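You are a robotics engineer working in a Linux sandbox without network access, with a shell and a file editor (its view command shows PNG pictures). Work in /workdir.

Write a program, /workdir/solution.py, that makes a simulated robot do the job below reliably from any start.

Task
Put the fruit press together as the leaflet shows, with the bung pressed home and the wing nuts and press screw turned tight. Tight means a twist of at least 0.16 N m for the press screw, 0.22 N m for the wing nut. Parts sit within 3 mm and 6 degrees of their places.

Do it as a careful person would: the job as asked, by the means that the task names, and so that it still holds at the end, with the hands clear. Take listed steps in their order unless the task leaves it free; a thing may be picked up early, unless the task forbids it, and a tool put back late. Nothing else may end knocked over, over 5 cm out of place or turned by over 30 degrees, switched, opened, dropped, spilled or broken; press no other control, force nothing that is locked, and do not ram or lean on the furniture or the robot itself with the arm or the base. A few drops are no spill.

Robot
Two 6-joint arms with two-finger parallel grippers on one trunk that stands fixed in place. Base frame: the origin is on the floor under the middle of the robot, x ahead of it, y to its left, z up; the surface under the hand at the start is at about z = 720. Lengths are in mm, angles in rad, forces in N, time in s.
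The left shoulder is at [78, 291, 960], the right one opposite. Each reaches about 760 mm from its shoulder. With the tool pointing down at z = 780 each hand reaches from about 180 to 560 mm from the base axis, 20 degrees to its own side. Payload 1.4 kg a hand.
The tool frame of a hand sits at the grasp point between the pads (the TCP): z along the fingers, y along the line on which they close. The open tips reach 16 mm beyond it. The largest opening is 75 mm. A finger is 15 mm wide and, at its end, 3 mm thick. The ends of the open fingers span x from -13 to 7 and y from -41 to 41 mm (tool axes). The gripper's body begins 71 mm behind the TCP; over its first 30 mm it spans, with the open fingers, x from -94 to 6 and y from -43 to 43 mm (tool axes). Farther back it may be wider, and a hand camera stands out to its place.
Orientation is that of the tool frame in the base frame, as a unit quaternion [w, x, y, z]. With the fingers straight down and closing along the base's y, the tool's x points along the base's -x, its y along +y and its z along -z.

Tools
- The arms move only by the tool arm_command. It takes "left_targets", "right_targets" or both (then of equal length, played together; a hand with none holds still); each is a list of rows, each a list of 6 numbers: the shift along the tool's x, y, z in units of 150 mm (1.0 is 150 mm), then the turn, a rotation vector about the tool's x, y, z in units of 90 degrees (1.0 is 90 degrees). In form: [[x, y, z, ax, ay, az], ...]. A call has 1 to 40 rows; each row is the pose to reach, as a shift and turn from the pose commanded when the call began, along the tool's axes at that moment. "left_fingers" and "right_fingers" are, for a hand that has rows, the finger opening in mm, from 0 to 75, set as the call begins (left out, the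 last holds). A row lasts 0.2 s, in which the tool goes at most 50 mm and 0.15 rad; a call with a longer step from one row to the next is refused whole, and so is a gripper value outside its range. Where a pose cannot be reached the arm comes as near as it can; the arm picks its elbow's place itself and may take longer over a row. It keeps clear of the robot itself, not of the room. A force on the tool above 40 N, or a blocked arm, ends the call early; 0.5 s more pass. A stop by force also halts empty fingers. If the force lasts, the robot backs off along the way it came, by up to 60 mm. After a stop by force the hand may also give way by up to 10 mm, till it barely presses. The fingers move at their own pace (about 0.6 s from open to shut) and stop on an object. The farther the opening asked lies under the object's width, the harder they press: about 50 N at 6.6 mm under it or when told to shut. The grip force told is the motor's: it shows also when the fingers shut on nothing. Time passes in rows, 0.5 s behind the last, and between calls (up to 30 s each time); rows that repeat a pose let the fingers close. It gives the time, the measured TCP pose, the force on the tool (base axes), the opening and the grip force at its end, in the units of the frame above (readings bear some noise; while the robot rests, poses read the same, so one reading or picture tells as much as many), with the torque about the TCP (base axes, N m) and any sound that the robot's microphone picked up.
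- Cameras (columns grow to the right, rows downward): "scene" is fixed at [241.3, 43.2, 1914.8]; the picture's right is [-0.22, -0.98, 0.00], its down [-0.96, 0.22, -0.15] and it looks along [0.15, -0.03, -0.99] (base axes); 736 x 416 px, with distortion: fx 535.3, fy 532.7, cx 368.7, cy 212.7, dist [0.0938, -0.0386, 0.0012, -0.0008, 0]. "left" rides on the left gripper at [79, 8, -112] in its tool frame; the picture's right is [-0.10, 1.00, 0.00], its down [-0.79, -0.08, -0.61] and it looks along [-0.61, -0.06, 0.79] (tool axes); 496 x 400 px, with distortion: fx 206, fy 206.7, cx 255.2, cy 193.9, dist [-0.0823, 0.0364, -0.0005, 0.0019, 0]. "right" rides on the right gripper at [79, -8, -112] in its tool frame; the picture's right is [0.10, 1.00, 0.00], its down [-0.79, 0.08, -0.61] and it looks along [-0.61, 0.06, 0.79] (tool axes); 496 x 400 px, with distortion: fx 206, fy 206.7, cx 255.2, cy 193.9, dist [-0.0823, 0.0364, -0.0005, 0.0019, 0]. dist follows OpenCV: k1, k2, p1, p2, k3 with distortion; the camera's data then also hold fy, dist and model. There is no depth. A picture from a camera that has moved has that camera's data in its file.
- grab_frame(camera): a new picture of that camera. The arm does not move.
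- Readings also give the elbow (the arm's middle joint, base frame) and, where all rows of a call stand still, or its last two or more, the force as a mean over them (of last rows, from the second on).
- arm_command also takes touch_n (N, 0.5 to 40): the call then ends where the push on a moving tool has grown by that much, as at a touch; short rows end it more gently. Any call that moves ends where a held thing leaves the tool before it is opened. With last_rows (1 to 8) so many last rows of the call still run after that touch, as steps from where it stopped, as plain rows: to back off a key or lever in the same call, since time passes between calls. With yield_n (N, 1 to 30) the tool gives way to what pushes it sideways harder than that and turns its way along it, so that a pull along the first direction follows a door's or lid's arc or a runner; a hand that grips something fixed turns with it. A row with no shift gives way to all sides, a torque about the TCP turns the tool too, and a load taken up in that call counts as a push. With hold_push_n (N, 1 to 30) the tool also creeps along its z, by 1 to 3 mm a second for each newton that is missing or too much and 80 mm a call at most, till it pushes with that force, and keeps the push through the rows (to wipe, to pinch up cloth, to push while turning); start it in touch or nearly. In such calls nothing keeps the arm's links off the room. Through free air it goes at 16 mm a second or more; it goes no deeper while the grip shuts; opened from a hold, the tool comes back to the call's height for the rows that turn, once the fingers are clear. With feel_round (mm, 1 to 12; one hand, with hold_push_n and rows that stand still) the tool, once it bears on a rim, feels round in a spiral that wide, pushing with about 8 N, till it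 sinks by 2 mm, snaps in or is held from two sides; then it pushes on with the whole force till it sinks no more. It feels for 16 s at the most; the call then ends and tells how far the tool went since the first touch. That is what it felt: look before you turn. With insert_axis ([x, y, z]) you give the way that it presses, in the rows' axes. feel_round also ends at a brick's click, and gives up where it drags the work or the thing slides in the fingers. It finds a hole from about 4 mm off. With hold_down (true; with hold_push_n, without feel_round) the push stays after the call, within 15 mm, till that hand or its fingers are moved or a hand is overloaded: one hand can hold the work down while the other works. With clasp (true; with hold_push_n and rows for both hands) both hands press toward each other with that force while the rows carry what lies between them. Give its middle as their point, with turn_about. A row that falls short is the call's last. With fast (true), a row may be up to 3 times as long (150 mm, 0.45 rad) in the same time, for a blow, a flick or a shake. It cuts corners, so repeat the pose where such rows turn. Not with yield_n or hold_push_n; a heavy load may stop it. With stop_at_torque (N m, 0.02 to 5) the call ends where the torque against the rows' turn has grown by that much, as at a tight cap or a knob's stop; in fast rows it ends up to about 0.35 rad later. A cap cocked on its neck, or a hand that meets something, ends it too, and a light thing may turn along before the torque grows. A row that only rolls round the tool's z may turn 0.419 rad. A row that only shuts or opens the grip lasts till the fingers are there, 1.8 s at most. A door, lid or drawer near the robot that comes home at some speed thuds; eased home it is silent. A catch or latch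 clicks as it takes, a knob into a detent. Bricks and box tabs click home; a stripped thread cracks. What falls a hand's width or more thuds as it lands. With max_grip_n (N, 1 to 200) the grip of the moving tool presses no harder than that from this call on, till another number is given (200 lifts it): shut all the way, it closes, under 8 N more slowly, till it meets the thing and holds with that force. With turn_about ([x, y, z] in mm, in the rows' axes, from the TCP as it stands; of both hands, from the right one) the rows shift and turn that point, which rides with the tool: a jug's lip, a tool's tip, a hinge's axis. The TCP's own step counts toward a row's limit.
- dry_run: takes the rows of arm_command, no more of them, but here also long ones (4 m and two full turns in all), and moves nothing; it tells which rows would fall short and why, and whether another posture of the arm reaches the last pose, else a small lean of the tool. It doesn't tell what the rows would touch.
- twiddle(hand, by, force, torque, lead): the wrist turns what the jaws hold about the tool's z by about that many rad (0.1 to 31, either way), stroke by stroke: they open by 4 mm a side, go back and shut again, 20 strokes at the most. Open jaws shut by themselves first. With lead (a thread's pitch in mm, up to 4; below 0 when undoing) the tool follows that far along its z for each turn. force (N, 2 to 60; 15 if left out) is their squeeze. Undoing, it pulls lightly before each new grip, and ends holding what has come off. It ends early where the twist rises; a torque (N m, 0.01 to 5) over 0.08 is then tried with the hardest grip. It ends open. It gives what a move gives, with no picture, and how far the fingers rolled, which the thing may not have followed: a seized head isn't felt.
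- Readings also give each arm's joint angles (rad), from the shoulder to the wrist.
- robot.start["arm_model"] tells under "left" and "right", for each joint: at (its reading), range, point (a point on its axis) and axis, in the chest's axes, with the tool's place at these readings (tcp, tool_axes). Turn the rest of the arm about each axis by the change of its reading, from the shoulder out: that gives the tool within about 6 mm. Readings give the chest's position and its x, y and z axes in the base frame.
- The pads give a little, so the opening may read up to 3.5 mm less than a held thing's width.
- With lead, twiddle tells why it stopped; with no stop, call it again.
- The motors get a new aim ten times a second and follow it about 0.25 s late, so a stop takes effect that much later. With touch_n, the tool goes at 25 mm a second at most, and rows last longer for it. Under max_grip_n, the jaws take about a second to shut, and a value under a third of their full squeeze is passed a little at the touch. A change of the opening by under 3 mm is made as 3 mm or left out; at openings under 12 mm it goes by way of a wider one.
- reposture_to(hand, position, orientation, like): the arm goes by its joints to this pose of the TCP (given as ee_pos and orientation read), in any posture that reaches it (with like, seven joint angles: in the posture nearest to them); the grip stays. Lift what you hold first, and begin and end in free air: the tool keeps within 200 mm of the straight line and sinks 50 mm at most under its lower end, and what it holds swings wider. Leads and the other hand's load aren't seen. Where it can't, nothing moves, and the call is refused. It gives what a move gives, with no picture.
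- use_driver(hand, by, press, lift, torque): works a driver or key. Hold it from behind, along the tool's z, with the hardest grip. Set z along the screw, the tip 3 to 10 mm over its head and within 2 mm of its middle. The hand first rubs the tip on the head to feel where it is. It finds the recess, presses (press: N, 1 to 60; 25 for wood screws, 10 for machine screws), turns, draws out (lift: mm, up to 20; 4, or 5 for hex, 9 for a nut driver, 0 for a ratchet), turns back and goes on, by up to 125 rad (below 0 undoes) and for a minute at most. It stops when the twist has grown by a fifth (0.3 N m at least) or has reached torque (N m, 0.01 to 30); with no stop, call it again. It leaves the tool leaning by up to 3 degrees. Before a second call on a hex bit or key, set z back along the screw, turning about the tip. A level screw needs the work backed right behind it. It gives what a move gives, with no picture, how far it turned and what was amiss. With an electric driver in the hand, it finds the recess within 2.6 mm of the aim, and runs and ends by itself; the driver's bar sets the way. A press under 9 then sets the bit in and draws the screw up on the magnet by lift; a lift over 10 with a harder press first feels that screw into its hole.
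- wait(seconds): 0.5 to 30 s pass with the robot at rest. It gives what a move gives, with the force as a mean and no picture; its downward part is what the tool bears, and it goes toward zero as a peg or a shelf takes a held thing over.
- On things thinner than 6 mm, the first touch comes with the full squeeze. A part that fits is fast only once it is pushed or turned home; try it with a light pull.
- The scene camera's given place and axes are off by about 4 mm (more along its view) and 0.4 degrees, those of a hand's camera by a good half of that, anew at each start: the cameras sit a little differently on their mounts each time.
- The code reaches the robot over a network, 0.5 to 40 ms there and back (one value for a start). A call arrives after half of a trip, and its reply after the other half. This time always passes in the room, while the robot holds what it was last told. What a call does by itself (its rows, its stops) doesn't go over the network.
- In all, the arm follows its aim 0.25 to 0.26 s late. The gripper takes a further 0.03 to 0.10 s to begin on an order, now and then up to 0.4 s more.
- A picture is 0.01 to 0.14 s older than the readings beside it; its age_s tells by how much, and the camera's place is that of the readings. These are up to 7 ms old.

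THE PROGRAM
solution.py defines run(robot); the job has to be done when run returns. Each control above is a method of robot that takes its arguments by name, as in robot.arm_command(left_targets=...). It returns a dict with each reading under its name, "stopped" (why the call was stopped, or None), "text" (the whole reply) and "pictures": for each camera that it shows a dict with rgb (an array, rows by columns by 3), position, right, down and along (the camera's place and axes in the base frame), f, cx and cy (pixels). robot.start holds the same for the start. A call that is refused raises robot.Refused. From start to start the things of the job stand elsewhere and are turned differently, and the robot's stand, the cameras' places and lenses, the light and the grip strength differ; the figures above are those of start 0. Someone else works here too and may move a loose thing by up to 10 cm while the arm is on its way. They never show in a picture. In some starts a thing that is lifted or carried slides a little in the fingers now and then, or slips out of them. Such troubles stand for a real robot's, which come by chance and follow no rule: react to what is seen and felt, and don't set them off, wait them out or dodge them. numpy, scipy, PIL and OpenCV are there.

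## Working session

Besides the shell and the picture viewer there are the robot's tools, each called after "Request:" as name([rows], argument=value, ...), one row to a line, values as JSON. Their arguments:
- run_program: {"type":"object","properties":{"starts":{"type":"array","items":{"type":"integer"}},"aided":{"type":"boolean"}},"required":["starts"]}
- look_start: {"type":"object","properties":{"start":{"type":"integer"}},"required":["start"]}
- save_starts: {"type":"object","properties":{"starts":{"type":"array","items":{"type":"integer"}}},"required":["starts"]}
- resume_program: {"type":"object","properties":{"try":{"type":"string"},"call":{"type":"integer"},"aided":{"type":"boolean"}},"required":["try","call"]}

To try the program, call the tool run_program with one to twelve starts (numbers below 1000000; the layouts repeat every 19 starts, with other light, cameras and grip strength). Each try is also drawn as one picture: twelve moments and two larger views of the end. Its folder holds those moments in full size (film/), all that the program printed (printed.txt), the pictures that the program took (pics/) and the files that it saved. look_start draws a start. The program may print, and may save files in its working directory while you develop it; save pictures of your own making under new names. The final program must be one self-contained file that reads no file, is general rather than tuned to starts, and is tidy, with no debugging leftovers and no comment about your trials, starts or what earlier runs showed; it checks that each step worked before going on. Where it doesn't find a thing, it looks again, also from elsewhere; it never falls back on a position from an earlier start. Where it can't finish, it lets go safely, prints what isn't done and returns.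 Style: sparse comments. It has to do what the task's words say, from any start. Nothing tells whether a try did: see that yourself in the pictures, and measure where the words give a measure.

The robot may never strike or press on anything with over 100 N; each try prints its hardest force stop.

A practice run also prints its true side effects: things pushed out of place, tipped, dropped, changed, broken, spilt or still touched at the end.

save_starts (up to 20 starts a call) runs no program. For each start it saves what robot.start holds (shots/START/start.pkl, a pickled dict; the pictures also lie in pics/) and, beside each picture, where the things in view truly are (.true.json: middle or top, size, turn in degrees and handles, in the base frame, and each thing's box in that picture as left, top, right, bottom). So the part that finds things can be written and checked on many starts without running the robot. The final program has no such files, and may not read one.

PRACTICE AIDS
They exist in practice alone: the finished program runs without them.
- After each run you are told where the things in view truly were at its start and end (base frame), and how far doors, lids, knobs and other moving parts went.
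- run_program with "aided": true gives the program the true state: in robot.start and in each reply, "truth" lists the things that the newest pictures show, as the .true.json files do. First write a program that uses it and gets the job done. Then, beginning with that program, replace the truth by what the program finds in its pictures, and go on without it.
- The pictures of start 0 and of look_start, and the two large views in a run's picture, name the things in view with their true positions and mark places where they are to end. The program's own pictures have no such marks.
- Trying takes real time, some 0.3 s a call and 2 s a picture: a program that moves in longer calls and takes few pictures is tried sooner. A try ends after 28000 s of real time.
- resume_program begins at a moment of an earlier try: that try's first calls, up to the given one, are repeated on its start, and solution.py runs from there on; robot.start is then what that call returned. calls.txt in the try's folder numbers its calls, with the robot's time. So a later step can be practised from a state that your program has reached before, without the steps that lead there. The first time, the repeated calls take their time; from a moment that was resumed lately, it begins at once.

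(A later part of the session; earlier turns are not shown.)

```bash
cd /workdir; cat src/e_vision.py
```

```text
# ---------------------------------------------------------------- pictures

# Brightness, red to green and green to blue, as logarithms against the table: middle and spread.
COLOURS = {
    "steel": ((0.55, -0.145, -0.15), (0.5, 0.06, 0.06)),
    "brown": ((-0.7, 0.22, 0.2), (0.4, 0.09, 0.14)),
    "wood": ((-0.1, 0.17, 0.34), (0.5, 0.08, 0.11)),
    "red": ((-0.4, 0.8, 0.0), (0.9, 0.35, 0.2)),
    "black": ((-0.7, -0.11, -0.12), (0.45, 0.07, 0.07)),
    "brass": ((0.2, 0.06, 0.55), (0.9, 0.09, 0.22)),
    "cream": ((0.85, -0.12, -0.02), (0.35, 0.06, 0.07)),
}
WORK_AREA = (240.0, 770.0, -470.0, 620.0)


def around(point, half):
    return point[0] - half, point[0] + half, point[1] - half, point[1] + half


class View:
    def __init__(self, picture, mount, q, balls):
        self.mount, self.q, self.balls, self.correction = mount, q, balls, mount.correction
        self.pose = self.camera(mount.errors)
        self.focal = np.array([picture["f"], picture.get("fy", picture["f"])])
        self.centre = np.array([picture["cx"], picture["cy"]], float)
        self.dist = np.array(picture.get("dist", np.zeros(5)), float)
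        self.rgb = cv2.GaussianBlur(picture["rgb"].astype(np.float32), (0, 0), 0.6)
        self.root = np.sqrt(self.rgb + 10)
        self.size = np.array(self.rgb.shape[1::-1])
        self.maps = {}

    def camera(self, errors):
        return self.correction @ self.mount.camera(self.q, errors)

    @property
    def eye(self):
        return self.pose[:3, 3]

    def project(self, points):
        local = (points - self.eye) @ self.pose[:3, :3]
        depth = np.maximum(local[..., 2], 1e-3)
        x, y = (np.clip(local[..., i] / depth, -2, 2) for i in (0, 1))
        k1, k2, p1, p2, k3 = self.dist
        r = x * x + y * y
        g = np.maximum(1 + r * (k1 + r * (k2 + r * k3)), 0.7) + 2 * (p1 * y + p2 * x)
        return np.stack([x * g + p2 * r, y * g + p1 * r], -1) * self.focal + self.centre

    def inside(self, uv):
        return ((uv > 3) & (uv < self.size - 4)).all(-1)

    def open_to(self, points):
        """Which points are in the picture and not behind an arm."""
        clear = self.inside(self.project(points))
        balls = carry(self.pose, self.balls[:, :3]) - self.eye
        clear[clear] = ~pierced(points[clear] - self.eye, balls, self.balls[:, 3]).any(1)
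        return clear

    def sample(self, image, uv, method=cv2.INTER_LINEAR):
        uv = uv.astype(np.float32)
        return np.concatenate([cv2.remap(image, uv[i:i + 30000], None, method) for i in range(0, len(uv), 30000)])

    def pixel_size(self, point):
        return np.linalg.norm(point - self.eye) / self.focal[0]

    def table_tone(self):
        table = at_height(grid(np.arange(290, 660, 15), np.arange(-400, 500, 15)), TABLE)
        return np.median(np.log(self.sample(self.rgb, self.project(table[self.open_to(table)])[None])[0] + 8), 0)

    def colour(self, name):
        """How much each pixel looks like the colour, 0 to 1."""
        if "tone" not in self.maps:
            logs = np.log(self.rgb + 8) - self.mount.tone
            self.maps["tone"] = logs @ np.float32([[1 / 3, 1, 0], [1 / 3, -1, 1], [1 / 3, 0, -1]])
        if name not in self.maps:
            middle, width = np.float32(COLOURS[name])
            self.maps[name] = np.exp(-0.25 * (((self.maps["tone"] - middle) / width) ** 2).sum(2) ** 1.5)
        return self.maps[name]

    def grain(self, blur):
        """The direction of the edge at each pixel, as a vector at twice its angle."""
        if blur not in self.maps:
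            gx, gy = (cv2.Sobel(self.root, -1, i, 1 - i) / 8 for i in (1, 0))
            tensor = np.dstack([(gx * gx - gy * gy).sum(2), 2 * (gx * gy).sum(2), (gx * gx + gy * gy).sum(2)])
            tensor /= tensor[..., 2:] + 0.12
            self.maps[blur] = cv2.GaussianBlur(tensor[..., :2], (0, 0), blur)
        return self.maps[blur]

    def normals(self, points, tangents):
        along = unit(self.project(points + 0.5 * tangents) - self.project(points))
        return along[..., ::-1] * [-1, 1]

    def support(self, points, normals, blur):
        """Summed agreement of the picture with each set of edge points."""
        grain = self.sample(self.grain(blur), self.project(points).reshape(-1, points.shape[-2], 2))
        nx, ny = np.moveaxis(normals, -1, 0)
        grain = grain.reshape(points.shape[:-1] + (2,))
        return (grain[..., 0] * (nx * nx - ny * ny) + grain[..., 1] * 2 * nx * ny).sum(-1)

    def match(self, uv, normals, reach):
        """How far along its normal the nearest clear edge lies from each point, and how clear it is."""
        steps = np.arange(-reach - 1.5, reach + 1.51, 0.5)
        lines = uv[:, None] + normals[:, None] * steps[:, None]
        along = normals[:, None, ::-1] * [1, -1]
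        profile = sum(self.sample(self.root, lines + k * along, cv2.INTER_CUBIC) for k in (-1, 0, 1)) / 3
        slope = np.linalg.norm(profile[:, 2:] - profile[:, :-2], axis=2)
        peak = (slope[:, 1:-1] >= slope[:, 2:]) & (slope[:, 1:-1] > slope[:, :-2])
        merit = peak * np.minimum(slope[:, 1:-1], 1.5) * np.exp(-(steps[2:-2] / reach) ** 2)
        i, j = np.arange(len(uv)), merit.argmax(1) + 1
        a, b, c = slope[i, j - 1], slope[i, j], slope[i, j + 1]
        fine = np.clip(0.25 * (a - c) / np.minimum(a - 2 * b + c, -1e-6), -0.5, 0.5)
        return steps[j + 1] + fine, peak.any(1) * np.clip((b - 0.15) / 0.5, 0, 1)


class Room:
    """What stands where, and the fitting of that to pictures."""

    def __init__(self, arms):
        self.arms, self.things = arms, []

    def add(self, part, local=None, holder=None):
        self.things.append(Thing(part, local, holder))
        return self.things[-1]

    def known(self):
        return [thing for thing in self.things if thing.found]

    def hidden(self, eye, points, things):
        hidden = np.zeros(len(points), bool)
        if things:
            poses = np.array([thing.pose for thing in things])
            middles = carry(poses, [[thing.part.middle] for thing in things])[:, 0]
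            near = pierced(points - eye, middles - eye, np.array([thing.part.size for thing in things]))
            for thing, M, rays in zip(things, inv(poses), near.T):
                rays = rays & ~hidden
                if rays.any():
                    hidden[rays] = thing.part.hides(carry(M, eye), carry(M, points[rays]))
        return hidden

    def covered(self, view, points, things=None):
        covered = ~view.open_to(points)
        covered[~covered] = self.hidden(view.eye, points[~covered], self.known() if things is None else things)
        return covered

    def outline(self, view, things):
        """The edge points of things that the view shows, their directions and whose they are."""
        points, tangents, owners = [np.zeros((0, 3))], [np.zeros((0, 3))], [np.zeros(0, int)]
        for k, thing in enumerate(things):
            M = thing.pose
            p, t = thing.part.edges(carry(inv(M), view.eye))
            points.append(carry(M, p))
            tangents.append(t @ M[:3, :3].T)
            owners.append(np.full(len(p), k))
        points, tangents, owners = np.vstack(points), np.vstack(tangents), np.concatenate(owners)
        shown = ~self.covered(view, points) & (np.abs((unit(points - view.eye) * tangents).sum(1)) < 0.985)
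        return points[shown], tangents[shown], owners[shown]

    def family(self, thing):
        return [other for other in self.known() if other.rides(thing)]

    def agreement(self, views, *things):
        """How well the views bear the things out, 0 to 1, and how many edge points they show of them."""
        hits, count = 0.0, 0
        for view in views:
            points, tangents, _ = self.outline(view, things)
            if len(points):
                normals = view.normals(points, tangents)
                gap, weight = view.match(view.project(points), normals, 1.5)
                grain = view.sample(view.grain(0.5), view.project(points)[None])[0]
                lined_up = (grain * np.c_[normals[:, 0] ** 2 - normals[:, 1] ** 2, 2 * normals.prod(1)]).sum(1)
                hits += ((weight > 0.05) * (lined_up > 0.5 * np.linalg.norm(grain, axis=1)) * np.exp(-(gap / 0.9) ** 4)).sum()
                count += len(points)
        return hits / (count + 3), count

    def hues(self, views, thing, spots, screens):
        """For each spot of the thing that the screens leave in sight, how much it has the thing's colour."""
        values, spots = [], carry(thing.pose, spots)
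        for view in views if len(spots) else []:
            shown = spots[~self.covered(view, spots, screens)]
            if len(shown):
                values += list(view.sample(view.colour(thing.part.colour), view.project(shown)[None])[0])
        return np.array(values)

    def tint(self, views, thing):
        values = self.hues(views, thing, thing.part.spots, [other for other in self.known() if other is not thing])
        return values.sum() / (len(values) + 1)

    def shade(self, views, point):
        """How bright a small spot is against the surface round it, as a logarithm."""
        probes, ratios = point + at_height(np.r_[ngon(2, 4), ngon(10, 8)], 0), [0.0]
        for view in views:
            if view.open_to(probes).all():
                light = np.log(view.sample(view.rgb, view.project(probes)[None])[0].mean(1) + 8)
                ratios.append(light[:4].mean() - np.median(light[4:]))
        return np.mean(ratios)

    def adjust(self, views, movers, marks=(), reaches=(3, 2, 1.5), learn=False):
        """Fits the movers (thing: spread) to the views. With marks, things that stay, it fits the cameras too."""
        things = [t for t in self.known() if t in marks or any(t.rides(mover) for mover in movers)]
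        cameras = learn or bool(marks)
        mounts = list(dict.fromkeys(view.mount for view in views)) if cameras else []
        bases = {**movers, **{m: np.linalg.cholesky(m.doubt) for m in mounts},
                 **{view: view.mount.jitter for view in views if cameras}}
        ends = np.cumsum([basis.shape[1] for basis in bases.values()])
        slot = {key: slice(end - basis.shape[1], end) for (key, basis), end in zip(bases.items(), ends)}
        x, first = np.zeros(ends[-1]), {thing: thing.pose for thing in movers}
        links = {view: np.zeros((6, len(x))) for view in views}
        given = {view: view.camera(view.mount.errors) for view in views}
        for view in views if cameras else []:
            probes = [view.camera(view.mount.errors + 0.01 * d) for d in bases[view.mount].T]
            links[view][:, slot[view.mount]] = 100 * displacement(given[view], np.array(probes)).T
            links[view][:, slot[view]] = bases[view]
        if cameras:
            stack = np.vstack([links[view] / np.repeat([1, 0.003], 3)[:, None] for view in views])
            moved = np.concatenate([displacement(given[view], view.pose) / np.repeat([1, 0.003], 3) for view in views])
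            x = np.linalg.solve(stack.T @ stack + 1e-3 * np.eye(len(x)), stack.T @ moved)

        def apply():
            for thing, basis in movers.items():
                thing.put(displaced(first[thing], basis @ x[slot[thing]]), thing.holder)
            for view in views if cameras else []:
                errors = view.mount.errors + bases[view.mount] @ x[slot[view.mount]]
                view.pose = displaced(view.camera(errors), bases[view] @ x[slot[view]])

        information = np.eye(len(x))
        for reach in reaches:
            found = {}
            for view in views:
                points, tangents, owners = self.outline(view, things)
                if len(points):
                    uv, normals = view.project(points), view.normals(points, tangents)
                    gap, weight = view.match(uv, normals, reach)
                    local = inv(np.array([t.pose for t in things]))[owners] @ np.c_[points, np.ones(len(uv))][..., None]
                    found[view] = local, owners, uv + normals * gap[:, None], normals, weight
            for _ in range(2):
                information, pull = np.eye(len(x)), -x
                poses = np.array([thing.pose for thing in things])
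                for view, (local, owners, target, normals, weight) in found.items():
                    points = (poses[owners] @ local)[:, :3, 0]
                    uv = view.project(points)
                    gap = ((target - uv) * normals).sum(1)
                    rate = np.stack([((view.project(points + d) - uv) * normals).sum(1) for d in 0.1 * np.eye(3)], 1) * 10
                    J = -np.c_[rate, np.cross(points - view.eye, rate)] @ links[view]
                    for thing, basis in movers.items():
                        own = np.array([t.rides(thing) for t in things])[owners]
                        J[own, slot[thing]] = np.c_[rate, np.cross(points - thing.pose[:3, 3], rate)][own] @ basis
                    w = weight / (1 + (gap / (0.3 * reach)) ** 2) ** 2 / 0.6 ** 2
                    information = information + J.T @ (J * w[:, None])
                    pull = pull + J.T @ (w * gap)
                x = x + np.linalg.solve(information, pull)
                apply()
        doubt = np.linalg.inv(information)
        for mount in mounts if learn else []:
            mount.errors = mount.errors + bases[mount] @ x[slot[mount]]
            mount.doubt = bases[mount] @ doubt[slot[mount], slot[mount]] @ bases[mount].T

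    def swivel(self, view, things, limit):
        """Turns the view's camera, by up to limit degrees, to where it best shows the things."""
        for half, step, blur in ((limit, 0.9, 2.5), (1.0, 0.33, 1.0)):
            points, tangents, _ = self.outline(view, things)
            if len(points) < 30:
                return
            thin = len(points) // 160 + 1
            points, tangents = points[::thin], tangents[::thin]
            spins = turn(np.radians(grid(span(half, step), span(half, step), span(half, 2 * step))) @ view.pose[:3, :3].T)
            scores = view.support((points - view.eye) @ spins + view.eye, view.normals(points, tangents), blur)
            view.pose = pose(spins[scores.argmax()] @ view.pose[:3, :3], view.eye)

    def choose(self, views, thing, poses, blur):
        """Puts the thing at the one of these poses that the views bear out best."""
        moves, scores = poses @ inv(thing.pose), np.zeros(len(poses))
        for view in views:
            points, tangents, _ = self.outline(view, self.family(thing))
            if len(points) > 5:
                thin = len(points) // 100 + 1
                for i in range(0, len(poses), 1500):
                    M = moves[i:i + 1500]
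                    moved = carry(M, points[::thin])
                    normals = view.normals(moved, tangents[::thin] @ np.swapaxes(M[:, :3, :3], 1, 2))
                    scores[i:i + 1500] += view.support(moved, normals, blur)
        if scores.any():
            thing.put(poses[scores.argmax()], thing.holder)

    def best_views(self, views, point, size, n=3):
        """The views that show the place most closely."""
        probes = point + np.r_[at_height(ngon(0.6 * size, 6), 0), [12 * UP]]
        merits = [(~self.covered(view, probes)).mean() ** 2 / view.pixel_size(point) for view in views]
        return [views[i] for i in np.argsort(merits)[::-1][:n] if merits[i] > 0]

    def vacant(self, view):
        """The pixels that show none of the known things."""
        mask = np.ones(view.rgb.shape[:2], np.uint8)
        for thing in self.known():
            for solid in thing.part.solids:
                corners = carry(thing.pose, solid)
                if ((corners - view.eye) @ view.pose[:3, 2]).min() > 20:
                    cv2.fillConvexPoly(mask, cv2.convexHull(np.int32(view.project(corners).round())), 0)
        return np.float32(cv2.erode(mask, np.ones((3, 3))))

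    def hints(self, views, thing, area, level):
        """Places in the area where the colours suggest the thing, best first, each with a way to lie."""
        x0, x1, y0, y1 = area
        step = 1.5 if thing.part.small else 3.0
        xs, ys = np.arange(x0, x1, step), np.arange(y0, y1, step)
        places, hints = grid(xs, ys), []
        masks = [self.vacant(view) if level == TABLE else np.ones_like(view.rgb[..., 0]) for view in views]
        for rest, period, face in thing.part.rests:
            points = at_height(places, level + face)
            coarse = points.reshape(len(xs), len(ys), 3)[2::4, 2::4]
            total, weights = 0.0, 5e-2
            for view, mask in zip(views, masks):
                shown = np.float32(view.open_to(coarse.reshape(-1, 3))).reshape(coarse.shape[:2])
                if shown.any():
                    uv = view.project(points).reshape(len(xs), len(ys), 2)
                    weight = cv2.resize(shown, uv.shape[1::-1]) * view.sample(mask, uv) / view.pixel_size(points.mean(0))
                    total, weights = total + weight * view.sample(view.colour(thing.part.colour), uv), weights + weight
            if np.ndim(total) == 0:
                break
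            plan, best = np.float32(total / weights), np.zeros((len(xs), len(ys)), np.float32)
            half = int(thing.part.size / step) + 8
            for yaw in np.arange(0, period or 1, 15):
                mask = np.zeros((2 * half + 1,) * 2, np.uint8)
                for solid in thing.part.solids:
                    corners = carry(pose(rz(yaw)) @ rest, solid)[:, 1::-1] / step + half
                    cv2.fillConvexPoly(mask, cv2.convexHull(np.int32(corners.round())), 1)
                ring = cv2.dilate(mask, np.ones((11, 11))) - cv2.dilate(mask, np.ones((3, 3)))
                best = np.maximum(best, cv2.filter2D(plan, -1, np.float32(mask / mask.sum() - 0.8 * ring / ring.sum())))
            peaks = np.flatnonzero((best == cv2.dilate(best, np.ones((13, 13)))) & (best > 0.06))
            hints += [(best.flat[i], places[i], rest, period) for i in peaks]
        return [hint[1:] for hint in sorted(hints, key=lambda hint: -hint[0])]

    def try_at(self, views, thing, place, rest, period, level, half):
        """Tries all turns and small shifts of the thing about a place, and leaves it at the best."""
        pixel = min(view.pixel_size(np.r_[place, level]) for view in views)
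        step = max(1.5 * pixel, half / 5)
        shifts = at_height(grid(span(half, step), span(half, step)), 0)
        turns = span(15, min(15, np.degrees(1.5 * step / thing.part.size))) if period else np.zeros(1)
        best = (-np.inf,)
        for yaw in np.arange(0, period or 1, 30):
            thing.put(pose(rz(yaw), (*place, level)) @ rest)
            centre, scores, count = np.r_[place, level], 0.0, 15
            for view in views:
                points, tangents, _ = self.outline(view, self.family(thing))
                if len(points):
                    thin = len(points) // 120 + 1
                    spun = (points[::thin] - centre) @ np.swapaxes(rz(turns), 1, 2) + centre
                    normals = view.normals(spun, tangents[::thin] @ np.swapaxes(rz(turns), 1, 2))
                    scores = scores + view.support(spun[:, None] + shifts[:, None], normals[:, None], 1.0)
                    count += spun.shape[1]
            if count > 15 and scores.max() / count > best[0]:
                i, j = np.unravel_index(scores.argmax(), scores.shape)
                best = scores.max() / count, pose(rz(yaw + turns[i]), centre + shifts[j]) @ rest
        if len(best) > 1:
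            thing.put(best[1])

    def merit(self, views, thing):
        fit, count = self.agreement(views, thing)
        return fit * min(1.0, 0.5 + self.tint(views, thing) / 0.4) * min(1.0, count / 50 if len(views) > 1 else count / 25)

    def absent(self, view, thing):
        """Whether the view plainly shows the thing's place without it."""
        others, place = [other for other in self.known() if not other.rides(thing)], thing.local
        if self.covered(view, carry(thing.pose, thing.part.spots), others).mean() > 0.3 or self.tint([view], thing) > 0.08:
            return False
        fit = self.agreement([view], thing)[0]
        self.adjust([view], {thing: spread(3, 3, 1, az=3)}, reaches=(6, 4, 2))
        fit, thing.local = max(fit, self.agreement([view], thing)[0] - 0.1), place
        return fit < 0.2

    def refine(self, views, thing, reaches=(3, 2, 1.5)):
        """Fits a thing that rests on something level, also in the turns that look alike, and tells how well it fits."""
        freedom = np.c_[spread(4, 4, 0.4, az=8), spread_about(thing.pose, thing.pose, az=5 * thing.part.small)]
        self.adjust(views, {thing: freedom}, reaches=reaches)
        first, floor, results = thing.pose, thing.corners[:, 2].min(), []
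        shifts = pose(p=at_height(grid(span(5, 1), span(5, 1)), 0))
        for other in [None] + [np.eye(4)] * thing.part.small + thing.part.alike:
            if other is not None:
                thing.put(first @ other, thing.holder)
                if thing.corners[:, 2].min() < floor - 1:
                    continue
                if thing.part.small:
                    self.choose(views, thing, shifts @ thing.pose, 1.0)
                self.adjust(views, {thing: freedom}, reaches=reaches)
            fit, count = self.agreement(views, thing)
            signs = self.hues(views, thing, thing.part.telltale, self.known()) - 0.3
            stays = other is None or np.trace(other) > 3.99
            results.append(((fit - 0.3) * count + 8 * signs.sum() + 30 * self.tint(views, thing) + 5 * stays, thing.local))
        dbg("  alike", np.array([result[0] for result in results])) if thing.part.alike else None
        thing.local = max(results, key=lambda result: result[0])[1]
        return self.merit(views, thing)

    def search(self, views, thing, area=WORK_AREA, level=TABLE, least=0.42, shun=()):
        """Looks for the thing, unless it is borne out best where it is. If it isn't found, it keeps no place."""
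        best, known = (least, None), thing.pose if thing.found else None
        thing.local = thing.holder = None
        taken = self.known()
        hints = [hint for hint in self.hints(views, thing, area, level)
                 if self.room_at(np.r_[hint[0], level + 5], taken) > 0
                 and all(np.linalg.norm(hint[0] - place[:2]) > 15 for place in shun)]
        for hint in [None] * (known is not None) + hints[:5]:
            thing.local = None
            near = self.best_views(views, np.r_[hint[0] if hint else known[:2, 3], level + 15], thing.part.size)
            if not near:
                continue
            if hint:
                self.try_at(near, thing, *hint, level, 6 + thing.part.size / 8)
            else:
                thing.put(known)
            merit = self.refine(near, thing)
            dbg("  try", thing, merit)
            if merit > best[0] and self.room_at(carry(thing.pose, thing.part.spots), taken) > -1.5:
                best = merit, thing.pose
            if best[0] > 0.62:
                break
        thing.local = best[1]
        return thing.found

    def room_at(self, points, things):
        points = np.atleast_2d(points)
        return self.clearance(np.c_[points, np.zeros(len(points))], things, floor=False)

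    def clearance(self, balls, things, cap=40.0, floor=True):
        """The least distance of each set of balls from the things and the table."""
        flat = balls.reshape(-1, 4)
        gaps = np.minimum(flat[:, 2] - flat[:, 3] - TABLE, cap) if floor else np.full(len(flat), cap)
        for thing in things:
            reach = thing.part.size + cap + flat[:, 3]
            near = np.flatnonzero(((flat[:, :3] - thing.middle) ** 2).sum(1) < reach ** 2)
            for frame, (hx, hy, hz, corner, wall) in thing.part.bulk if len(near) else []:
                x, y, z = (np.abs(carry(inv(thing.pose @ frame), flat[near, :3])) - [hx - corner, hy - corner, hz]).T
                side = np.hypot(np.maximum(x, 0), np.maximum(y, 0)) + np.minimum(np.maximum(x, y), 0) - corner
                side = np.maximum(side, -side - wall)
                gap = np.hypot(np.maximum(side, 0), np.maximum(z, 0)) + np.minimum(np.maximum(side, z), 0)
                gaps[near] = np.minimum(gaps[near], gap - flat[near, 3])
        return gaps.reshape(balls.shape[:-1]).min(-1)
```

```bash
cd /workdir; cat src/g_job.py
```

```text
# ---------------------------------------------------------------- looking and moving

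# Tool place, heading and tilt of the left hand's first looks; the right hand's are their mirror image.
SURVEY = (((340, 400, 1000), 0, 0), ((470, 330, 1010), -25, 22), ((340, 150, 1000), 20, 0),
          ((420, 60, 1010), -15, 28), ((330, 60, 990), -75, 5))
PARK = ((230, 520, 1010), 10, 5)


class Hands:
    def __init__(self, robot):
        self.robot = robot
        self.left, self.right = self.arms = [Arm(robot, side) for side in ("left", "right")]
        self.left.other, self.right.other = self.right, self.left
        self.scene = Mount(robot.start["pictures"]["scene"])
        self.room = room = Room(self.arms)
        self.planner, self.trying, self.waiting = Planner(room), None, []
        self.base, self.rack, self.cage, self.beam, self.ram, self.strainer, self.block, self.bung, self.leaflet = (
            room.add(make()) for make in
            (make_base, make_rack, make_cage, make_beam, make_ram, make_strainer, make_block, make_bung, make_leaflet))
        stave, nut = make_stave(), make_nut()
        self.staves = [room.add(stave, pocket, self.rack) for pocket in POCKETS]
        self.nuts = [room.add(nut), room.add(nut)]
        self.screw = room.add(make_screw(), pose(rz(90), (0, 0, 4)), self.block)

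    def view(self, picture, arm=None):
        mount = arm or self.scene
        q = arm and arm.chain.ik(camera_pose(picture) @ inv(arm.lens)) - TRAIL * arm.slack
        balls = np.vstack([other.balls(other.q, other.gap) for other in self.arms])
        eye = arm.pose @ arm.lens @ nudge(arm.errors[11:]) if arm else mount.camera(q, mount.errors)
        balls = np.c_[carry(inv(eye), balls[:, :3]), balls[:, 3] + (1.5 if arm else 8)]
        return View(picture, mount, q, balls[np.linalg.norm(balls[:, :3], axis=1) > balls[:, 3] + 25])

    def snap(self, arm=None):
        name = arm.side if arm else "scene"
        return self.view(self.robot.grab_frame(camera=name)["pictures"][name], arm)

    def look(self, arm, at=None):
        """A picture by the hand's camera. Laid over the press and the thing, it corrects the hand's place."""
        room, view = self.room, self.snap(arm)
        if at is None:
            return view
        given, place, before, results = view.pose, at.local, at.pose, []
        seated = at.rides(self.base)
        loose = spread(0.7, 0.7, 0.2, az=0.6) if seated else spread(2, 2, 0.2, az=150 / at.part.size)
        movers = {} if at is self.base else {at: loose}
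        press = room.family(self.base)
        shown = list(dict.fromkeys(press + room.family(at)))
        for coarse in (False, True):
            view.pose, at.local = given, place
            if coarse and seated:
                room.swivel(view, shown, 1.5)
            elif coarse:
                room.choose([view], at, pose(p=grid(span(5, 1), span(5, 1), span(2, 1))) @ before, 1.0)
                level = shift(z=before[2, 3] - at.pose[2, 3])
                view.pose = level @ view.pose
                at.put(level @ at.pose, at.holder)
            room.adjust([view], movers, press, reaches=(3.5, 2.5, 1.5))
            results.append((np.prod(room.agreement([view], *shown)), view.pose, at.local))
        _, view.pose, at.local = max(results, key=lambda result: result[0])
        if seated:
            view.pose, at.local = before @ inv(at.pose) @ view.pose, place
        arm.correction = view.pose @ inv(given) @ arm.correction
        dbg("  camera", (arm.pose - inv(arm.correction) @ arm.pose)[:3, 3], np.degrees(angle_axis(arm.correction[:3, :3])), results[0][0], results[1][0], movers and at)
        return view

    def posture(self, arm, place, yaw, tilt):
        return arm.chain.ik(pose(pointing(arm.sign * yaw, tilt), np.multiply(place, [1, arm.sign, 1])))

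    def park(self, arm):
        q = self.posture(arm, *PARK)
        if np.abs(arm.q - q).max() > 0.1:
            arm.sweep(self.planner.route(arm, q, arm.gap))

    def travel(self, arm, q, fingers=None):
        self.park(arm.other)
        arm.correction = np.eye(4)
        arm.sweep(self.planner.route(arm, q, max(arm.gap, fingers or 0)), fingers=fingers, rest=2)

    def tour(self, arm, lean):
        """Pictures of the whole table by the hand's camera."""
        shots = []
        for place, yaw, tilt in SURVEY:
            arm.sweep([self.posture(arm, place, yaw + lean, tilt + abs(lean) / 2)], fingers=75, rest=2)
            shots.append(self.snap(arm))
        arm.tone = np.median([view.table_tone() for view in shots], 0) - 0.1
        arm.sweep([self.posture(arm, (380, 300, 1030), 0, 15), self.posture(arm, *PARK)])
        return shots

    def survey(self):
        """Finds all things, and with them the errors of the arms and cameras."""
        room = self.room
        views = [self.view(self.robot.start["pictures"]["scene"])]
        for arm in self.arms:
            arm.sweep([self.posture(arm, *PARK)])
        views.append(self.snap())
        self.scene.tone = views[-1].table_tone()
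        large = [self.base, self.rack, self.cage, self.beam, self.ram, self.strainer, self.block]
        for lean in (0, 20, -20):
            shots = {arm: self.tour(arm, lean) for arm in self.arms}
            for least in (0.42, 0.42, 0.36, 0.3):
                for thing in large:
                    if not thing.found:
                        room.search(views, thing, least=least)
                for arm in self.arms:
                    views += self.align(arm, shots[arm], views, [thing for thing in large if thing.found])
                if all(thing.found for thing in large) and (least < 0.4 or not any(shots.values())):
                    break
            if self.base.found and all(arm.aligned for arm in self.arms):
                break
        else:
            raise Failed("the press was not found")
        x, y, yaw = grid(span(7, 1.2), span(7, 1.2), span(3, 1)).T
        room.choose(views, self.base, self.base.pose @ pose(rz(yaw), np.c_[x, y, 0 * x]), 1.0)
        self.find_leaflet(views)
        for thing in large:
            if thing is not self.base and not (thing.found and room.search(views, thing, around(thing.middle, 75))):
                room.search(views, thing)
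        room.adjust(views, {thing: spread(5, 5, 0.3, az=2) for thing in large if thing.found}, reaches=(4, 3, 3, 2, 2, 1.5), learn=True)
        sides = [self.base.pose @ pose(rz(yaw)) for yaw in (0, 180)]
        self.base.put(min(sides, key=lambda M: room.shade(views, carry(M, [DRAIN, 0, FLOOR - 2]))))
        for thing in (*self.nuts, self.bung):
            room.search(views, thing, least=0.33)
        dbg("SURVEY", self)
        with contextlib.suppress(Failed):
            self.find(views)

    def find_leaflet(self, views):
        middle = self.base.pose[:2, 3] + [190, 150]
        self.leaflet.put(on_table(*middle))
        for half, step, blur in (((130, 260, 18), (14, 14, 4.5), 3.0), ((14, 14, 4), (3, 3, 1), 1.0)):
            x, y, yaw = grid(*map(span, half, step)).T
            poses = self.leaflet.pose @ pose(rz(yaw), np.c_[x, y, 0 * x])
            self.room.choose(self.room.best_views(views, carry(self.leaflet.pose, [50, 0, 110]), 20, 2) + views[1:2],
                             self.leaflet, poses, blur)
        self.room.adjust(views, {self.leaflet: spread(5, 5, az=2)})
        dbg("leaflet", self.leaflet, self.room.agreement(views, self.leaflet))

    def align(self, arm, shots, views, things):
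        """Takes from shots those that can be laid over the things, and returns them."""
        room, good, merits = self.room, [], {}
        marks = [member for thing in things for member in room.family(thing)]
        for view in sorted(shots, key=lambda view: -len(room.outline(view, marks)[0])):
            guide = good or [other for other in views if other.mount is arm]
            errors, doubt = arm.errors, arm.doubt
            if guide:
                room.adjust(guide, {}, marks, reaches=(1.5,), learn=True)
            view.pose = arm.camera(view.q, arm.errors)
            arm.errors, arm.doubt = errors, doubt
            room.swivel(view, marks, 3.5 if guide else 8.0)
            room.adjust([view], {}, marks, reaches=(5, 4, 3, 2))
            fits, counts = np.transpose([room.agreement([view], thing) for thing in things])
            merits[view] = fits @ counts / (counts.sum() + 30)
            dbg("  align", arm.side, merits[view], fits, counts)
            good = [other for other in merits if merits[other] > max(0.42, 0.8 * max(merits.values()))]
        shots[:] = [view for view in shots if view not in good]
        arm.aligned |= bool(good)
        if arm.aligned:
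            room.adjust(views + good, {thing: spread(5, 5, 0.3, az=2) for thing in things}, marks)
        return good

    def vantage(self, point, distances, apart_from=None):
        """Takes a hand to where its camera sees the point well, and returns that arm."""
        options, probes = [], point + np.r_[at_height(ngon(12, 5), 3), [6 * UP]]
        things = [thing for thing in self.room.known() if np.linalg.norm(thing.middle - point) > 5]
        yaw, tilt, distance = grid(np.arange(-160, 161, 20), np.arange(-45, 46, 10), distances).T
        for arm in self.arms:
            tools = pose(pointing(yaw, tilt), point) @ pose(p=-arm.lens[:3, 3] - np.outer(distance, [-0.25, 0, 0.97]))
            stack = arm.solve(tools, exact=False)
            cost = distance / 60 + np.abs(tilt + 10) / 30 + 0.2 * np.abs(stack - arm.q).sum(1)
            usable = arm.margin(stack) > 0.22
            options += [(price, arm, q, eye) for price, q, eye in zip(cost[usable], stack[usable], carry(tools[usable], [arm.lens[:3, 3]])[:, 0])]
        options = [(price + 1.5 * self.room.hidden(eye, probes, things).sum(), arm, q) for price, arm, q, eye in options
                   if apart_from is None or np.linalg.norm(eye - apart_from) > 80]
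        for price, arm, q in sorted(options, key=lambda option: option[0]):
            if price < 11 and self.planner.clearance(arm, q, arm.gap) > 20:
                self.travel(arm, q)
                return arm
        return None

    def lost(self):
        """The things without a place that have not been looked for since."""
        return [thing for thing in self.room.things if thing.local is None and not thing.sought]

    def need(self, thing):
        if not thing.found:
            thing.sought = (thing.holder or thing).sought = False
            raise Failed(f"the {thing.part.name} was not found")

    def find(self, earlier=()):
        """Looks for the things without a place, from one side after another."""
        refuted = []
        for view in self.lookouts(earlier) if self.lost() else ():
            for thing in self.lost():
                if self.discover(view, thing, refuted):
                    place = thing.middle
                    dbg("FIND?", thing)
                    if not self.confirm(view, thing):
                        refuted.append(place)
                        thing.local = thing.holder = None
                dbg("FIND", thing)
            dbg_view(self.room, view)
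            if not self.lost():
                return
        for thing in self.lost():
            thing.sought = True

    def discover(self, view, thing, refuted):
        """Looks for a thing in a picture: in its last seat, close by, anywhere on the table, and on other things."""
        room = self.room
        if thing.last_seen is None:
            return room.search([view], thing, WORK_AREA, TABLE, 0.45, refuted)
        local, holder = thing.last_place
        if isinstance(holder, Thing) and holder.found:
            thing.local, thing.holder = local, holder
            doubted = any(np.linalg.norm(thing.middle - place) < 5 for place in refuted)
            room.adjust([view], {thing: spread(2, 2, 1, az=2)})
            if not doubted and room.merit([view], thing) > 0.45:
                return True
        thing.local = thing.holder = None
        if any(room.search([view], thing, area, TABLE, least, refuted)
               for area, least in ((around(thing.last_seen, 140), 0.36), (WORK_AREA, 0.45))):
            return True
        ledges = [(self.base, FLOOR, 85), (self.rack, 29, 85), (self.beam, 15.5, 115)]
        for ledge, height, half in ledges[:3 if thing.part.small else int(thing.part.size < 55)]:
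            if ledge.found and ledge is not thing:
                level = ledge.pose[2, 3] + height
                if room.search([view], thing, around(ledge.middle, half), level, 0.45, refuted):
                    if room.room_at(np.r_[thing.middle[:2], level - 3], [ledge]) < 0:
                        return True
                    thing.local = None
        return False

    def confirm(self, view, thing):
        """Takes a second, closer look at a thing that was found."""
        arm = self.vantage(thing.middle, np.array([140, 190, 250]) + thing.part.size, view.eye)
        if arm is None:
            return True
        view = self.look(arm, thing.holder)
        dbg_view(self.room, view)
        if thing.holder:
            return self.room.merit([view], thing) > 0.33
        level = thing.corners[:, 2].min()
        return self.room.search([view], thing, around(thing.middle, 30 + thing.part.size / 2), level if level > TABLE + 8 else TABLE, 0.33)

    def lookouts(self, earlier):
        """Pictures from where the hands are, from above, and then of what is still unseen of the table."""
        room, (x0, x1, y0, y1) = self.room, WORK_AREA
        cells = at_height(grid(np.arange(x0 + 40, x1, 15), np.arange(y0 + 30, y1, 15)), TABLE + 10)
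        cells[np.linalg.norm((cells - self.base.middle)[:, :2], axis=1) < 90, 2] += FLOOR
        cells = cells[room.clearance(np.c_[cells, 0 * cells[:, 0]][:, None], room.known(), floor=False) > 6]
        wanted = np.ones(len(cells))
        for thing in self.lost():
            if thing.last_seen is not None:
                wanted += 30 * np.exp(-(np.linalg.norm((cells - thing.last_seen)[:, :2], axis=1) / 130) ** 4)
        near = np.linalg.norm(cells[:, None] - cells, axis=2) < 60

        def seen(view):
            wanted[(np.linalg.norm(cells - view.eye, axis=1) < 480) & ~room.covered(view, cells)] *= 0.25
            return view

        for view in earlier:
            seen(view)
        for arm in [] if earlier else sorted(self.arms, key=lambda arm: arm.pose[2, 3]) + [None]:
            yield self.look(arm)
        for _ in range(16):
            centre = np.argmax(wanted * (near @ wanted))
            wanted[centre] = 0
            arm = self.vantage(cells[centre], (200, 260, 330))
            if arm:
                yield seen(self.look(arm))
            else:
                wanted[near[centre]] *= 0.5
```

```bash
cd /workdir; cat src/h_carry.py
```

```text
# ---------------------------------------------------------------- taking and putting

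HOVER, SHUT = 8.0, 1.5
TIP = np.array([2.5, 0, 11.0])


class Carrier(Hands):
    def spot(self, arm, thing):
        """Looks at a thing that is to be taken, and at its neighbours."""
        room, root = self.room, thing.holder or thing
        view = self.look(arm, root)
        if thing.holder:
            room.adjust([view], {thing: spread(0.7, 0.7, 0.5, 1.5, 1.5, 2)}, reaches=(2, 1.5))
        elif thing.part.alike:
            room.refine([view], thing)
        fit, count = room.agreement([view], thing)
        dbg("  spot", thing, fit, count, room.tint([view], thing))
        dbg_view(room, view)
        place = thing.middle
        for other in room.known():
            if other.holder is None and other not in (self.base, self.leaflet):
                if np.linalg.norm(other.middle - place) < 130 + other.part.size and room.absent(view, other):
                    dbg("  absent", other)
                    other.lose()
        if thing.found and count > 20 and fit < 0.25:
            thing.lose()
        if self.lost():
            raise Failed(f"the {self.lost()[0].part.name} is not where it was")

    def clear_above(self, thing, tool, gap):
        """By how much the tool must rise to have its fingers just above the thing."""
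        return float(np.clip(thing.corners[:, 2].max() + 10 - carry(tool, fingertips(gap))[:, 2].min(), 10, 45))

    def grip(self, arm, thing, grasp, width, pinch=False):
        """Goes down on the thing and shuts the fingers; a pinch is gentle, and of any width."""
        rise, opening = Stop(thing.pose).rise, width + (PINCH_SPARE if pinch else SPARE)
        self.trying = arm, thing.pose @ grasp
        self.travel(arm, arm.solve(shift(z=rise) @ thing.pose @ grasp), opening)
        close = self.clear_above(thing, thing.pose @ grasp, opening)
        for height in (close, 0):
            planned = thing.pose @ grasp
            self.spot(arm, thing)
            goal = thing.pose @ grasp
            cramped = self.planner.crowd_cost(arm, goal[None], np.array([opening]), Stop(thing.pose), [thing], -0.7)
            if cramped[0] >= NO_WAY or np.abs(displacement(planned, goal) * np.repeat([1, 40], 3)).max() > 10:
                self.trying = None
                raise Failed(f"the {thing.part.name} lies otherwise")
            if not height:
                arm.settle(shift(z=close) @ goal, 1.2, TIP)
            arm.line(shift(z=height) @ goal, 20 if height else 8, free=bool(height))
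        arm.settle(goal, 1.0, TIP, 2, free=False)
        dbg("  at grasp", arm.miss(goal))
        low = carry(goal, fingertips(opening))[:, 2].min() - thing.corners[:, 2].min()
        if thing.part.slim and low < 5:
            arm.follow(arm.solve(pose(p=np.outer([0.5, 1], -(low + 2) * UP)) @ goal), (TIP, -1.0 * UP), False)
            dbg("  on table", arm.miss(goal), low)
            arm.fingers(0, max_grip_n=12 if pinch else 200)
        error = offset(inv(arm.pose) @ goal) * [1, 0, 1, 0, 1, 0]
        arm.relax(0, max_grip_n=12 if pinch else 200)
        dbg("  gap", arm.gap, width, arm.miss(goal))
        if arm.gap < SHUT or not pinch and not -5 < arm.gap - width < 2.5:
            arm.fingers(opening)
            raise Failed(f"the {thing.part.name} was missed")
        thing.taken_from, arm.held_gap = Stop(thing.pose), arm.gap
        thing.holder, thing.local, arm.cargo = arm, nudge(error) @ inv(grasp), thing

    def take(self, arm, thing, grasp, width, pinch=False):
        aside, rise = self.planner.way_out(thing), Stop(thing.pose).rise
        self.grip(arm, thing, grasp, width, pinch)
        if aside.any():
            dbg("  aside", aside)
            arm.line(pose(p=aside) @ arm.pose, 8, free=False)
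        arm.line(shift(z=rise) @ arm.pose, 15, free=False)

    def make_way(self, thing, plan, goal):
        """Sets aside a loose part without which the plan can be made. Tells whether there was one."""
        places = {other: other.local for other in self.room.known()
                  if other.holder is None and other.part.holds and other is not thing and other not in self.waiting}
        for other in places:
            other.local = None
        if plan():
            for other in sorted(places, key=lambda other: -other.part.size):
                other.local = places[other]
                other.local = other.local if plan() else None
        blockers = [other for other in places if other.local is None] if plan() else []
        for other in places:
            other.local = places[other]
        if blockers:
            dbg("MAKE WAY", blockers[0])
            self.waiting.append(thing)
            self.place(blockers[0], self.planner.set_downs(blockers[0], [thing.middle, goal.where[:3, 3]]))
            self.waiting.pop()
        return bool(blockers)

    def shove(self, thing):
        """Takes a thing that can't be taken properly by any hold to a better place."""
        slim = thing.part.slim
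        stops = self.planner.set_downs(thing) if slim else self.planner.roomier(thing)
        plan = stops and self.planner.plan(thing, stops, rough=True)
        if not plan:
            if stops and self.make_way(thing, lambda: self.planner.plan(thing, stops, rough=True), stops[0]):
                return
            raise Failed(f"no way to take the {thing.part.name}")
        _, arm, grasp, width, stop = plan
        if slim:
            self.take(arm, thing, grasp, width, pinch=True)
        else:
            self.grip(arm, thing, grasp, width)
        self.put_down(arm, stop, slim)
        self.find()

    def put_down(self, arm, stop, lifted=True):
        """Sets down what the hand holds, however it sits in the fingers. It has to be looked for afterwards."""
        thing, goal = arm.cargo, stop.where @ inv(arm.cargo.local)
        if lifted:
            self.travel(arm, arm.solve(shift(z=stop.rise) @ goal))
        arm.line(goal, 10, free=False)
        self.release(arm, stop)
        thing.lose()

    def inspect(self, arm, view):
        """Fits the held thing to the view. It may have slid in the fingers."""
        room, thing = self.room, arm.cargo
        before, results = thing.local, []
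        drop, swing = grid(np.arange(-3, 14, 1.0), span(30, 1.5)).T
        down = unit(-arm.pose[2, :3] * [1, 0, 1])
        for slides in (None, pose(ry(swing), np.outer(drop, down))):
            thing.local = before
            if slides is not None:
                room.choose([view], thing, arm.pose @ slides @ before, 1.0)
            room.adjust([view], {thing: spread_about(arm.pose, thing.pose, x=1.2, y=1, z=1.2, ax=1, ay=4, az=1)})
            results.append((*room.agreement([view], thing), thing.local))
        fit, count, thing.local = results[int(results[1][0] > 1.15 * results[0][0] + 3 / (results[0][1] + 1))]
        dbg("  in hand", offset(thing.local @ inv(before)) * np.repeat([1, 57.3], 3), results[0][0], results[1][0], count)
        dbg_view(room, view)

    def sight(self, arm, stop):
        """Looks at the held thing and its place together; gives the tool's pose that puts it there."""
        self.inspect(arm, self.look(arm, stop.on))
        return stop.where @ inv(arm.cargo.local)

    def approach(self, arm, stop):
        """Brings the held thing to just above the place where it enters."""
        top, above = shift(z=stop.rise) @ stop.where @ inv(arm.cargo.local), shift(z=stop.entry + HOVER)
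        self.trying = arm, stop.where @ inv(arm.cargo.local)
        self.travel(arm, arm.solve(top if stop.peek is None else pose(p=stop.peek) @ top))
        goal = self.sight(arm, stop)
        if stop.peek is not None:
            arm.line(shift(z=stop.rise) @ goal, 12)
        arm.line(above @ goal, 12)
        for _ in range(3 if stop.on else 0):
            goal = self.sight(arm, stop)
            if arm.miss(above @ goal, arm.foot)[2] > HOVER - 2:
                arm.line(shift(z=HOVER + 4) @ arm.pose, 8, free=False)
            dbg("  off", arm.miss(above @ goal, arm.foot))
            near = np.linalg.norm(arm.miss(goal, arm.foot)[:2]) < 4
            arm.settle(above @ goal, 0.7, arm.foot)
            if near:
                break
        dbg("  settled", arm.miss(above @ goal, arm.foot))
        return goal

    def wiggle(self, arm, goal, radius, push=2.0):
        """Takes the foot of the held thing round a circle, bearing down lightly."""
        turns = np.linspace(0, 2 * np.pi, 9)[:-1]
        circle = radius * np.c_[np.cos(turns), np.sin(turns), 0 * turns]
        arm.follow(arm.solve(pose(p=np.r_[circle, 0.6 * circle, [[0, 0, 0]]]) @ goal), (arm.foot, -push * UP), False)

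    def lower(self, arm, goal, entry):
        """Lowers the held thing into its place, feeling round where it catches."""
        radii, drift = [1.2, 2, 2, 3, 3, 4, 2.5, 1.5], np.zeros(3)
        left = -arm.miss(goal, arm.foot)[2]
        if not entry:
            return arm.line(shift(z=-1.5) @ goal, 5, free=False)
        while left > 2.5:
            if np.linalg.norm(arm.miss(goal, arm.foot)[:2]) > 7:
                raise Failed(f"the {arm.cargo.part.name} went astray")
            height = max(left - (HOVER + 10 if left > entry else 20), -2)
            arm.line(pose(p=drift + height * UP) @ goal, 5 if left > entry else 8, free=False)
            left = -arm.miss(goal, arm.foot)[2]
            dbg("  lower", height, arm.miss(goal, arm.foot), arm.force)
            caught = left
            while left > max(height, 0) + 3.2 and left > caught - 4:
                if not radii:
                    raise Failed(f"the {arm.cargo.part.name} doesn't go in")
                if left > entry - 4:
                    drift[:2] = np.clip(drift + 0.6 * arm.miss(goal, arm.foot), -6, 6)[:2]
                self.wiggle(arm, pose(p=drift + max(left - 4, -2) * UP) @ goal, radii.pop(0))
                left = -arm.miss(goal, arm.foot)[2]
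                dbg("  wiggle", arm.miss(goal, arm.foot), arm.force)
            if height < 0 and left < 3.2:
                return
            drift[:] = 0

    def release(self, arm, stop, sure=False):
        """Lets go and, unless sure of it, looks whether the thing sits in its seat."""
        thing = arm.cargo
        arm.relax()
        arm.cargo, aside = None, (thing.pose - stop.where)[:3, 3] * [1, 1, 0] * (stop.on is None)
        thing.put(pose(p=aside) @ (stop.where if stop.lands is None else stop.lands), stop.on)
        arm.fingers(arm.gap + stop.spare + 1.5)
        top = shift(z=stop.rise) @ arm.pose
        arm.line(shift(z=self.clear_above(thing, arm.pose, arm.gap) + 8) @ arm.pose, 8, free=False)
        if stop.on and not sure:
            self.check(self.look(arm, stop.on), thing, stop.entry)
        arm.line(top, 20, free=False)

    def empty_hands(self, keep=None):
        """Puts back what the hands hold, but for the thing to keep."""
        for arm in self.arms:
            if arm.cargo not in (None, keep):
                self.put_down(arm, arm.cargo.taken_from)
                self.find()

    def bring(self, thing, goals, middles=(), taste=None):
        """Carries the thing to just above one of the goals, if need be putting it down to take it anew."""
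        self.empty_hands(thing)
        for _ in range(7):
            self.need(thing)
            plan = self.planner.plan(thing, goals, middles, taste)
            if plan is None:
                if thing.holder in self.arms:
                    self.empty_hands()
                elif not self.make_way(thing, lambda: self.planner.plan(thing, goals, middles, taste), goals[0]):
                    self.shove(thing)
                continue
            _, arm, grasp, width, stop = plan
            if arm.cargo is None:
                self.take(arm, thing, grasp, width)
            goal = self.approach(arm, stop)
            if stop in goals:
                return arm, stop, goal
            self.lower(arm, goal, stop.entry)
            self.release(arm, stop)
        raise Failed(f"the {thing.part.name} can't be taken the right way")

    def place(self, thing, goals, middles=(), taste=None):
        if any(goal.holds(thing) for goal in goals):
            return
        arm, stop, goal = self.bring(thing, goals, middles, taste)
        self.lower(arm, goal, stop.entry)
        self.release(arm, stop)

    def check(self, view, thing, entry):
        """Makes sure that a thing sits in its place, and not above or beside it."""
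        room, seat, results = self.room, thing.pose, []
        for shifts in ([[0, 0, 0]], np.outer(np.arange(5, entry + 12, 1.5), UP)):
            room.choose([view], thing, pose(p=shifts) @ seat, 1.0)
            room.adjust([view], {thing: spread(0.7, 0.7, 1.5, 1.5, 1.5, 1)})
            fit, count = room.agreement([view], thing)
            results.append((fit, count, thing.pose))
            dbg("PLACED", thing, offset(inv(seat) @ thing.pose) * np.repeat([1, 57.3], 3), *room.agreement([view], thing))
            thing.put(seat, thing.holder)
        dbg_view(room, view)
        fit, count, where = results[int(results[1][0] > 1.15 * results[0][0] + 3 / (results[0][1] + 1))]
        if fit < 0.3 and count > 15:
            thing.lose()
            raise Failed(f"the {thing.part.name} is not in its place")
        if where[2, 3] > seat[2, 3] + 4:
            thing.put(where, thing.holder)
            raise Failed(f"the {thing.part.name} is not seated")

    def withdraw(self):
        """After a mishap: takes the hands straight up, and puts back what has turned in the fingers."""
        for arm in self.arms:
            low = carry(arm.pose, fingertips(arm.gap))[:, 2].min()
            if arm.cargo and arm.gap < SHUT:
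                arm.cargo.lose()
                arm.cargo = None
            if not arm.cargo and arm.gap > SHUT and arm.squeeze > 5:
                arm.relax(arm.gap + 12)
            if arm.cargo:
                low = min(low, arm.cargo.corners[:, 2].min())
            if low < ABOVE_ALL - 10:
                arm.line(shift(z=ABOVE_ALL - low) @ arm.pose, 15, free=False)
            if arm.cargo and abs(arm.gap - arm.held_gap) > 4:
                self.put_down(arm, arm.cargo.taken_from)

    def attempt(self, step, *details):
        """Does a step; after a mishap, again and by preference in another way."""
        self.planner.shunned = []
        for tries_left in range(9, -1, -1):
            try:
                self.trying, self.waiting = None, []
                self.withdraw()
                self.find()
                return step(*details)
            except Failed as why:
                dbg("FAILED", why)
                self.planner.shunned += [self.trying] if self.trying else []
                if not tries_left:
                    raise
```

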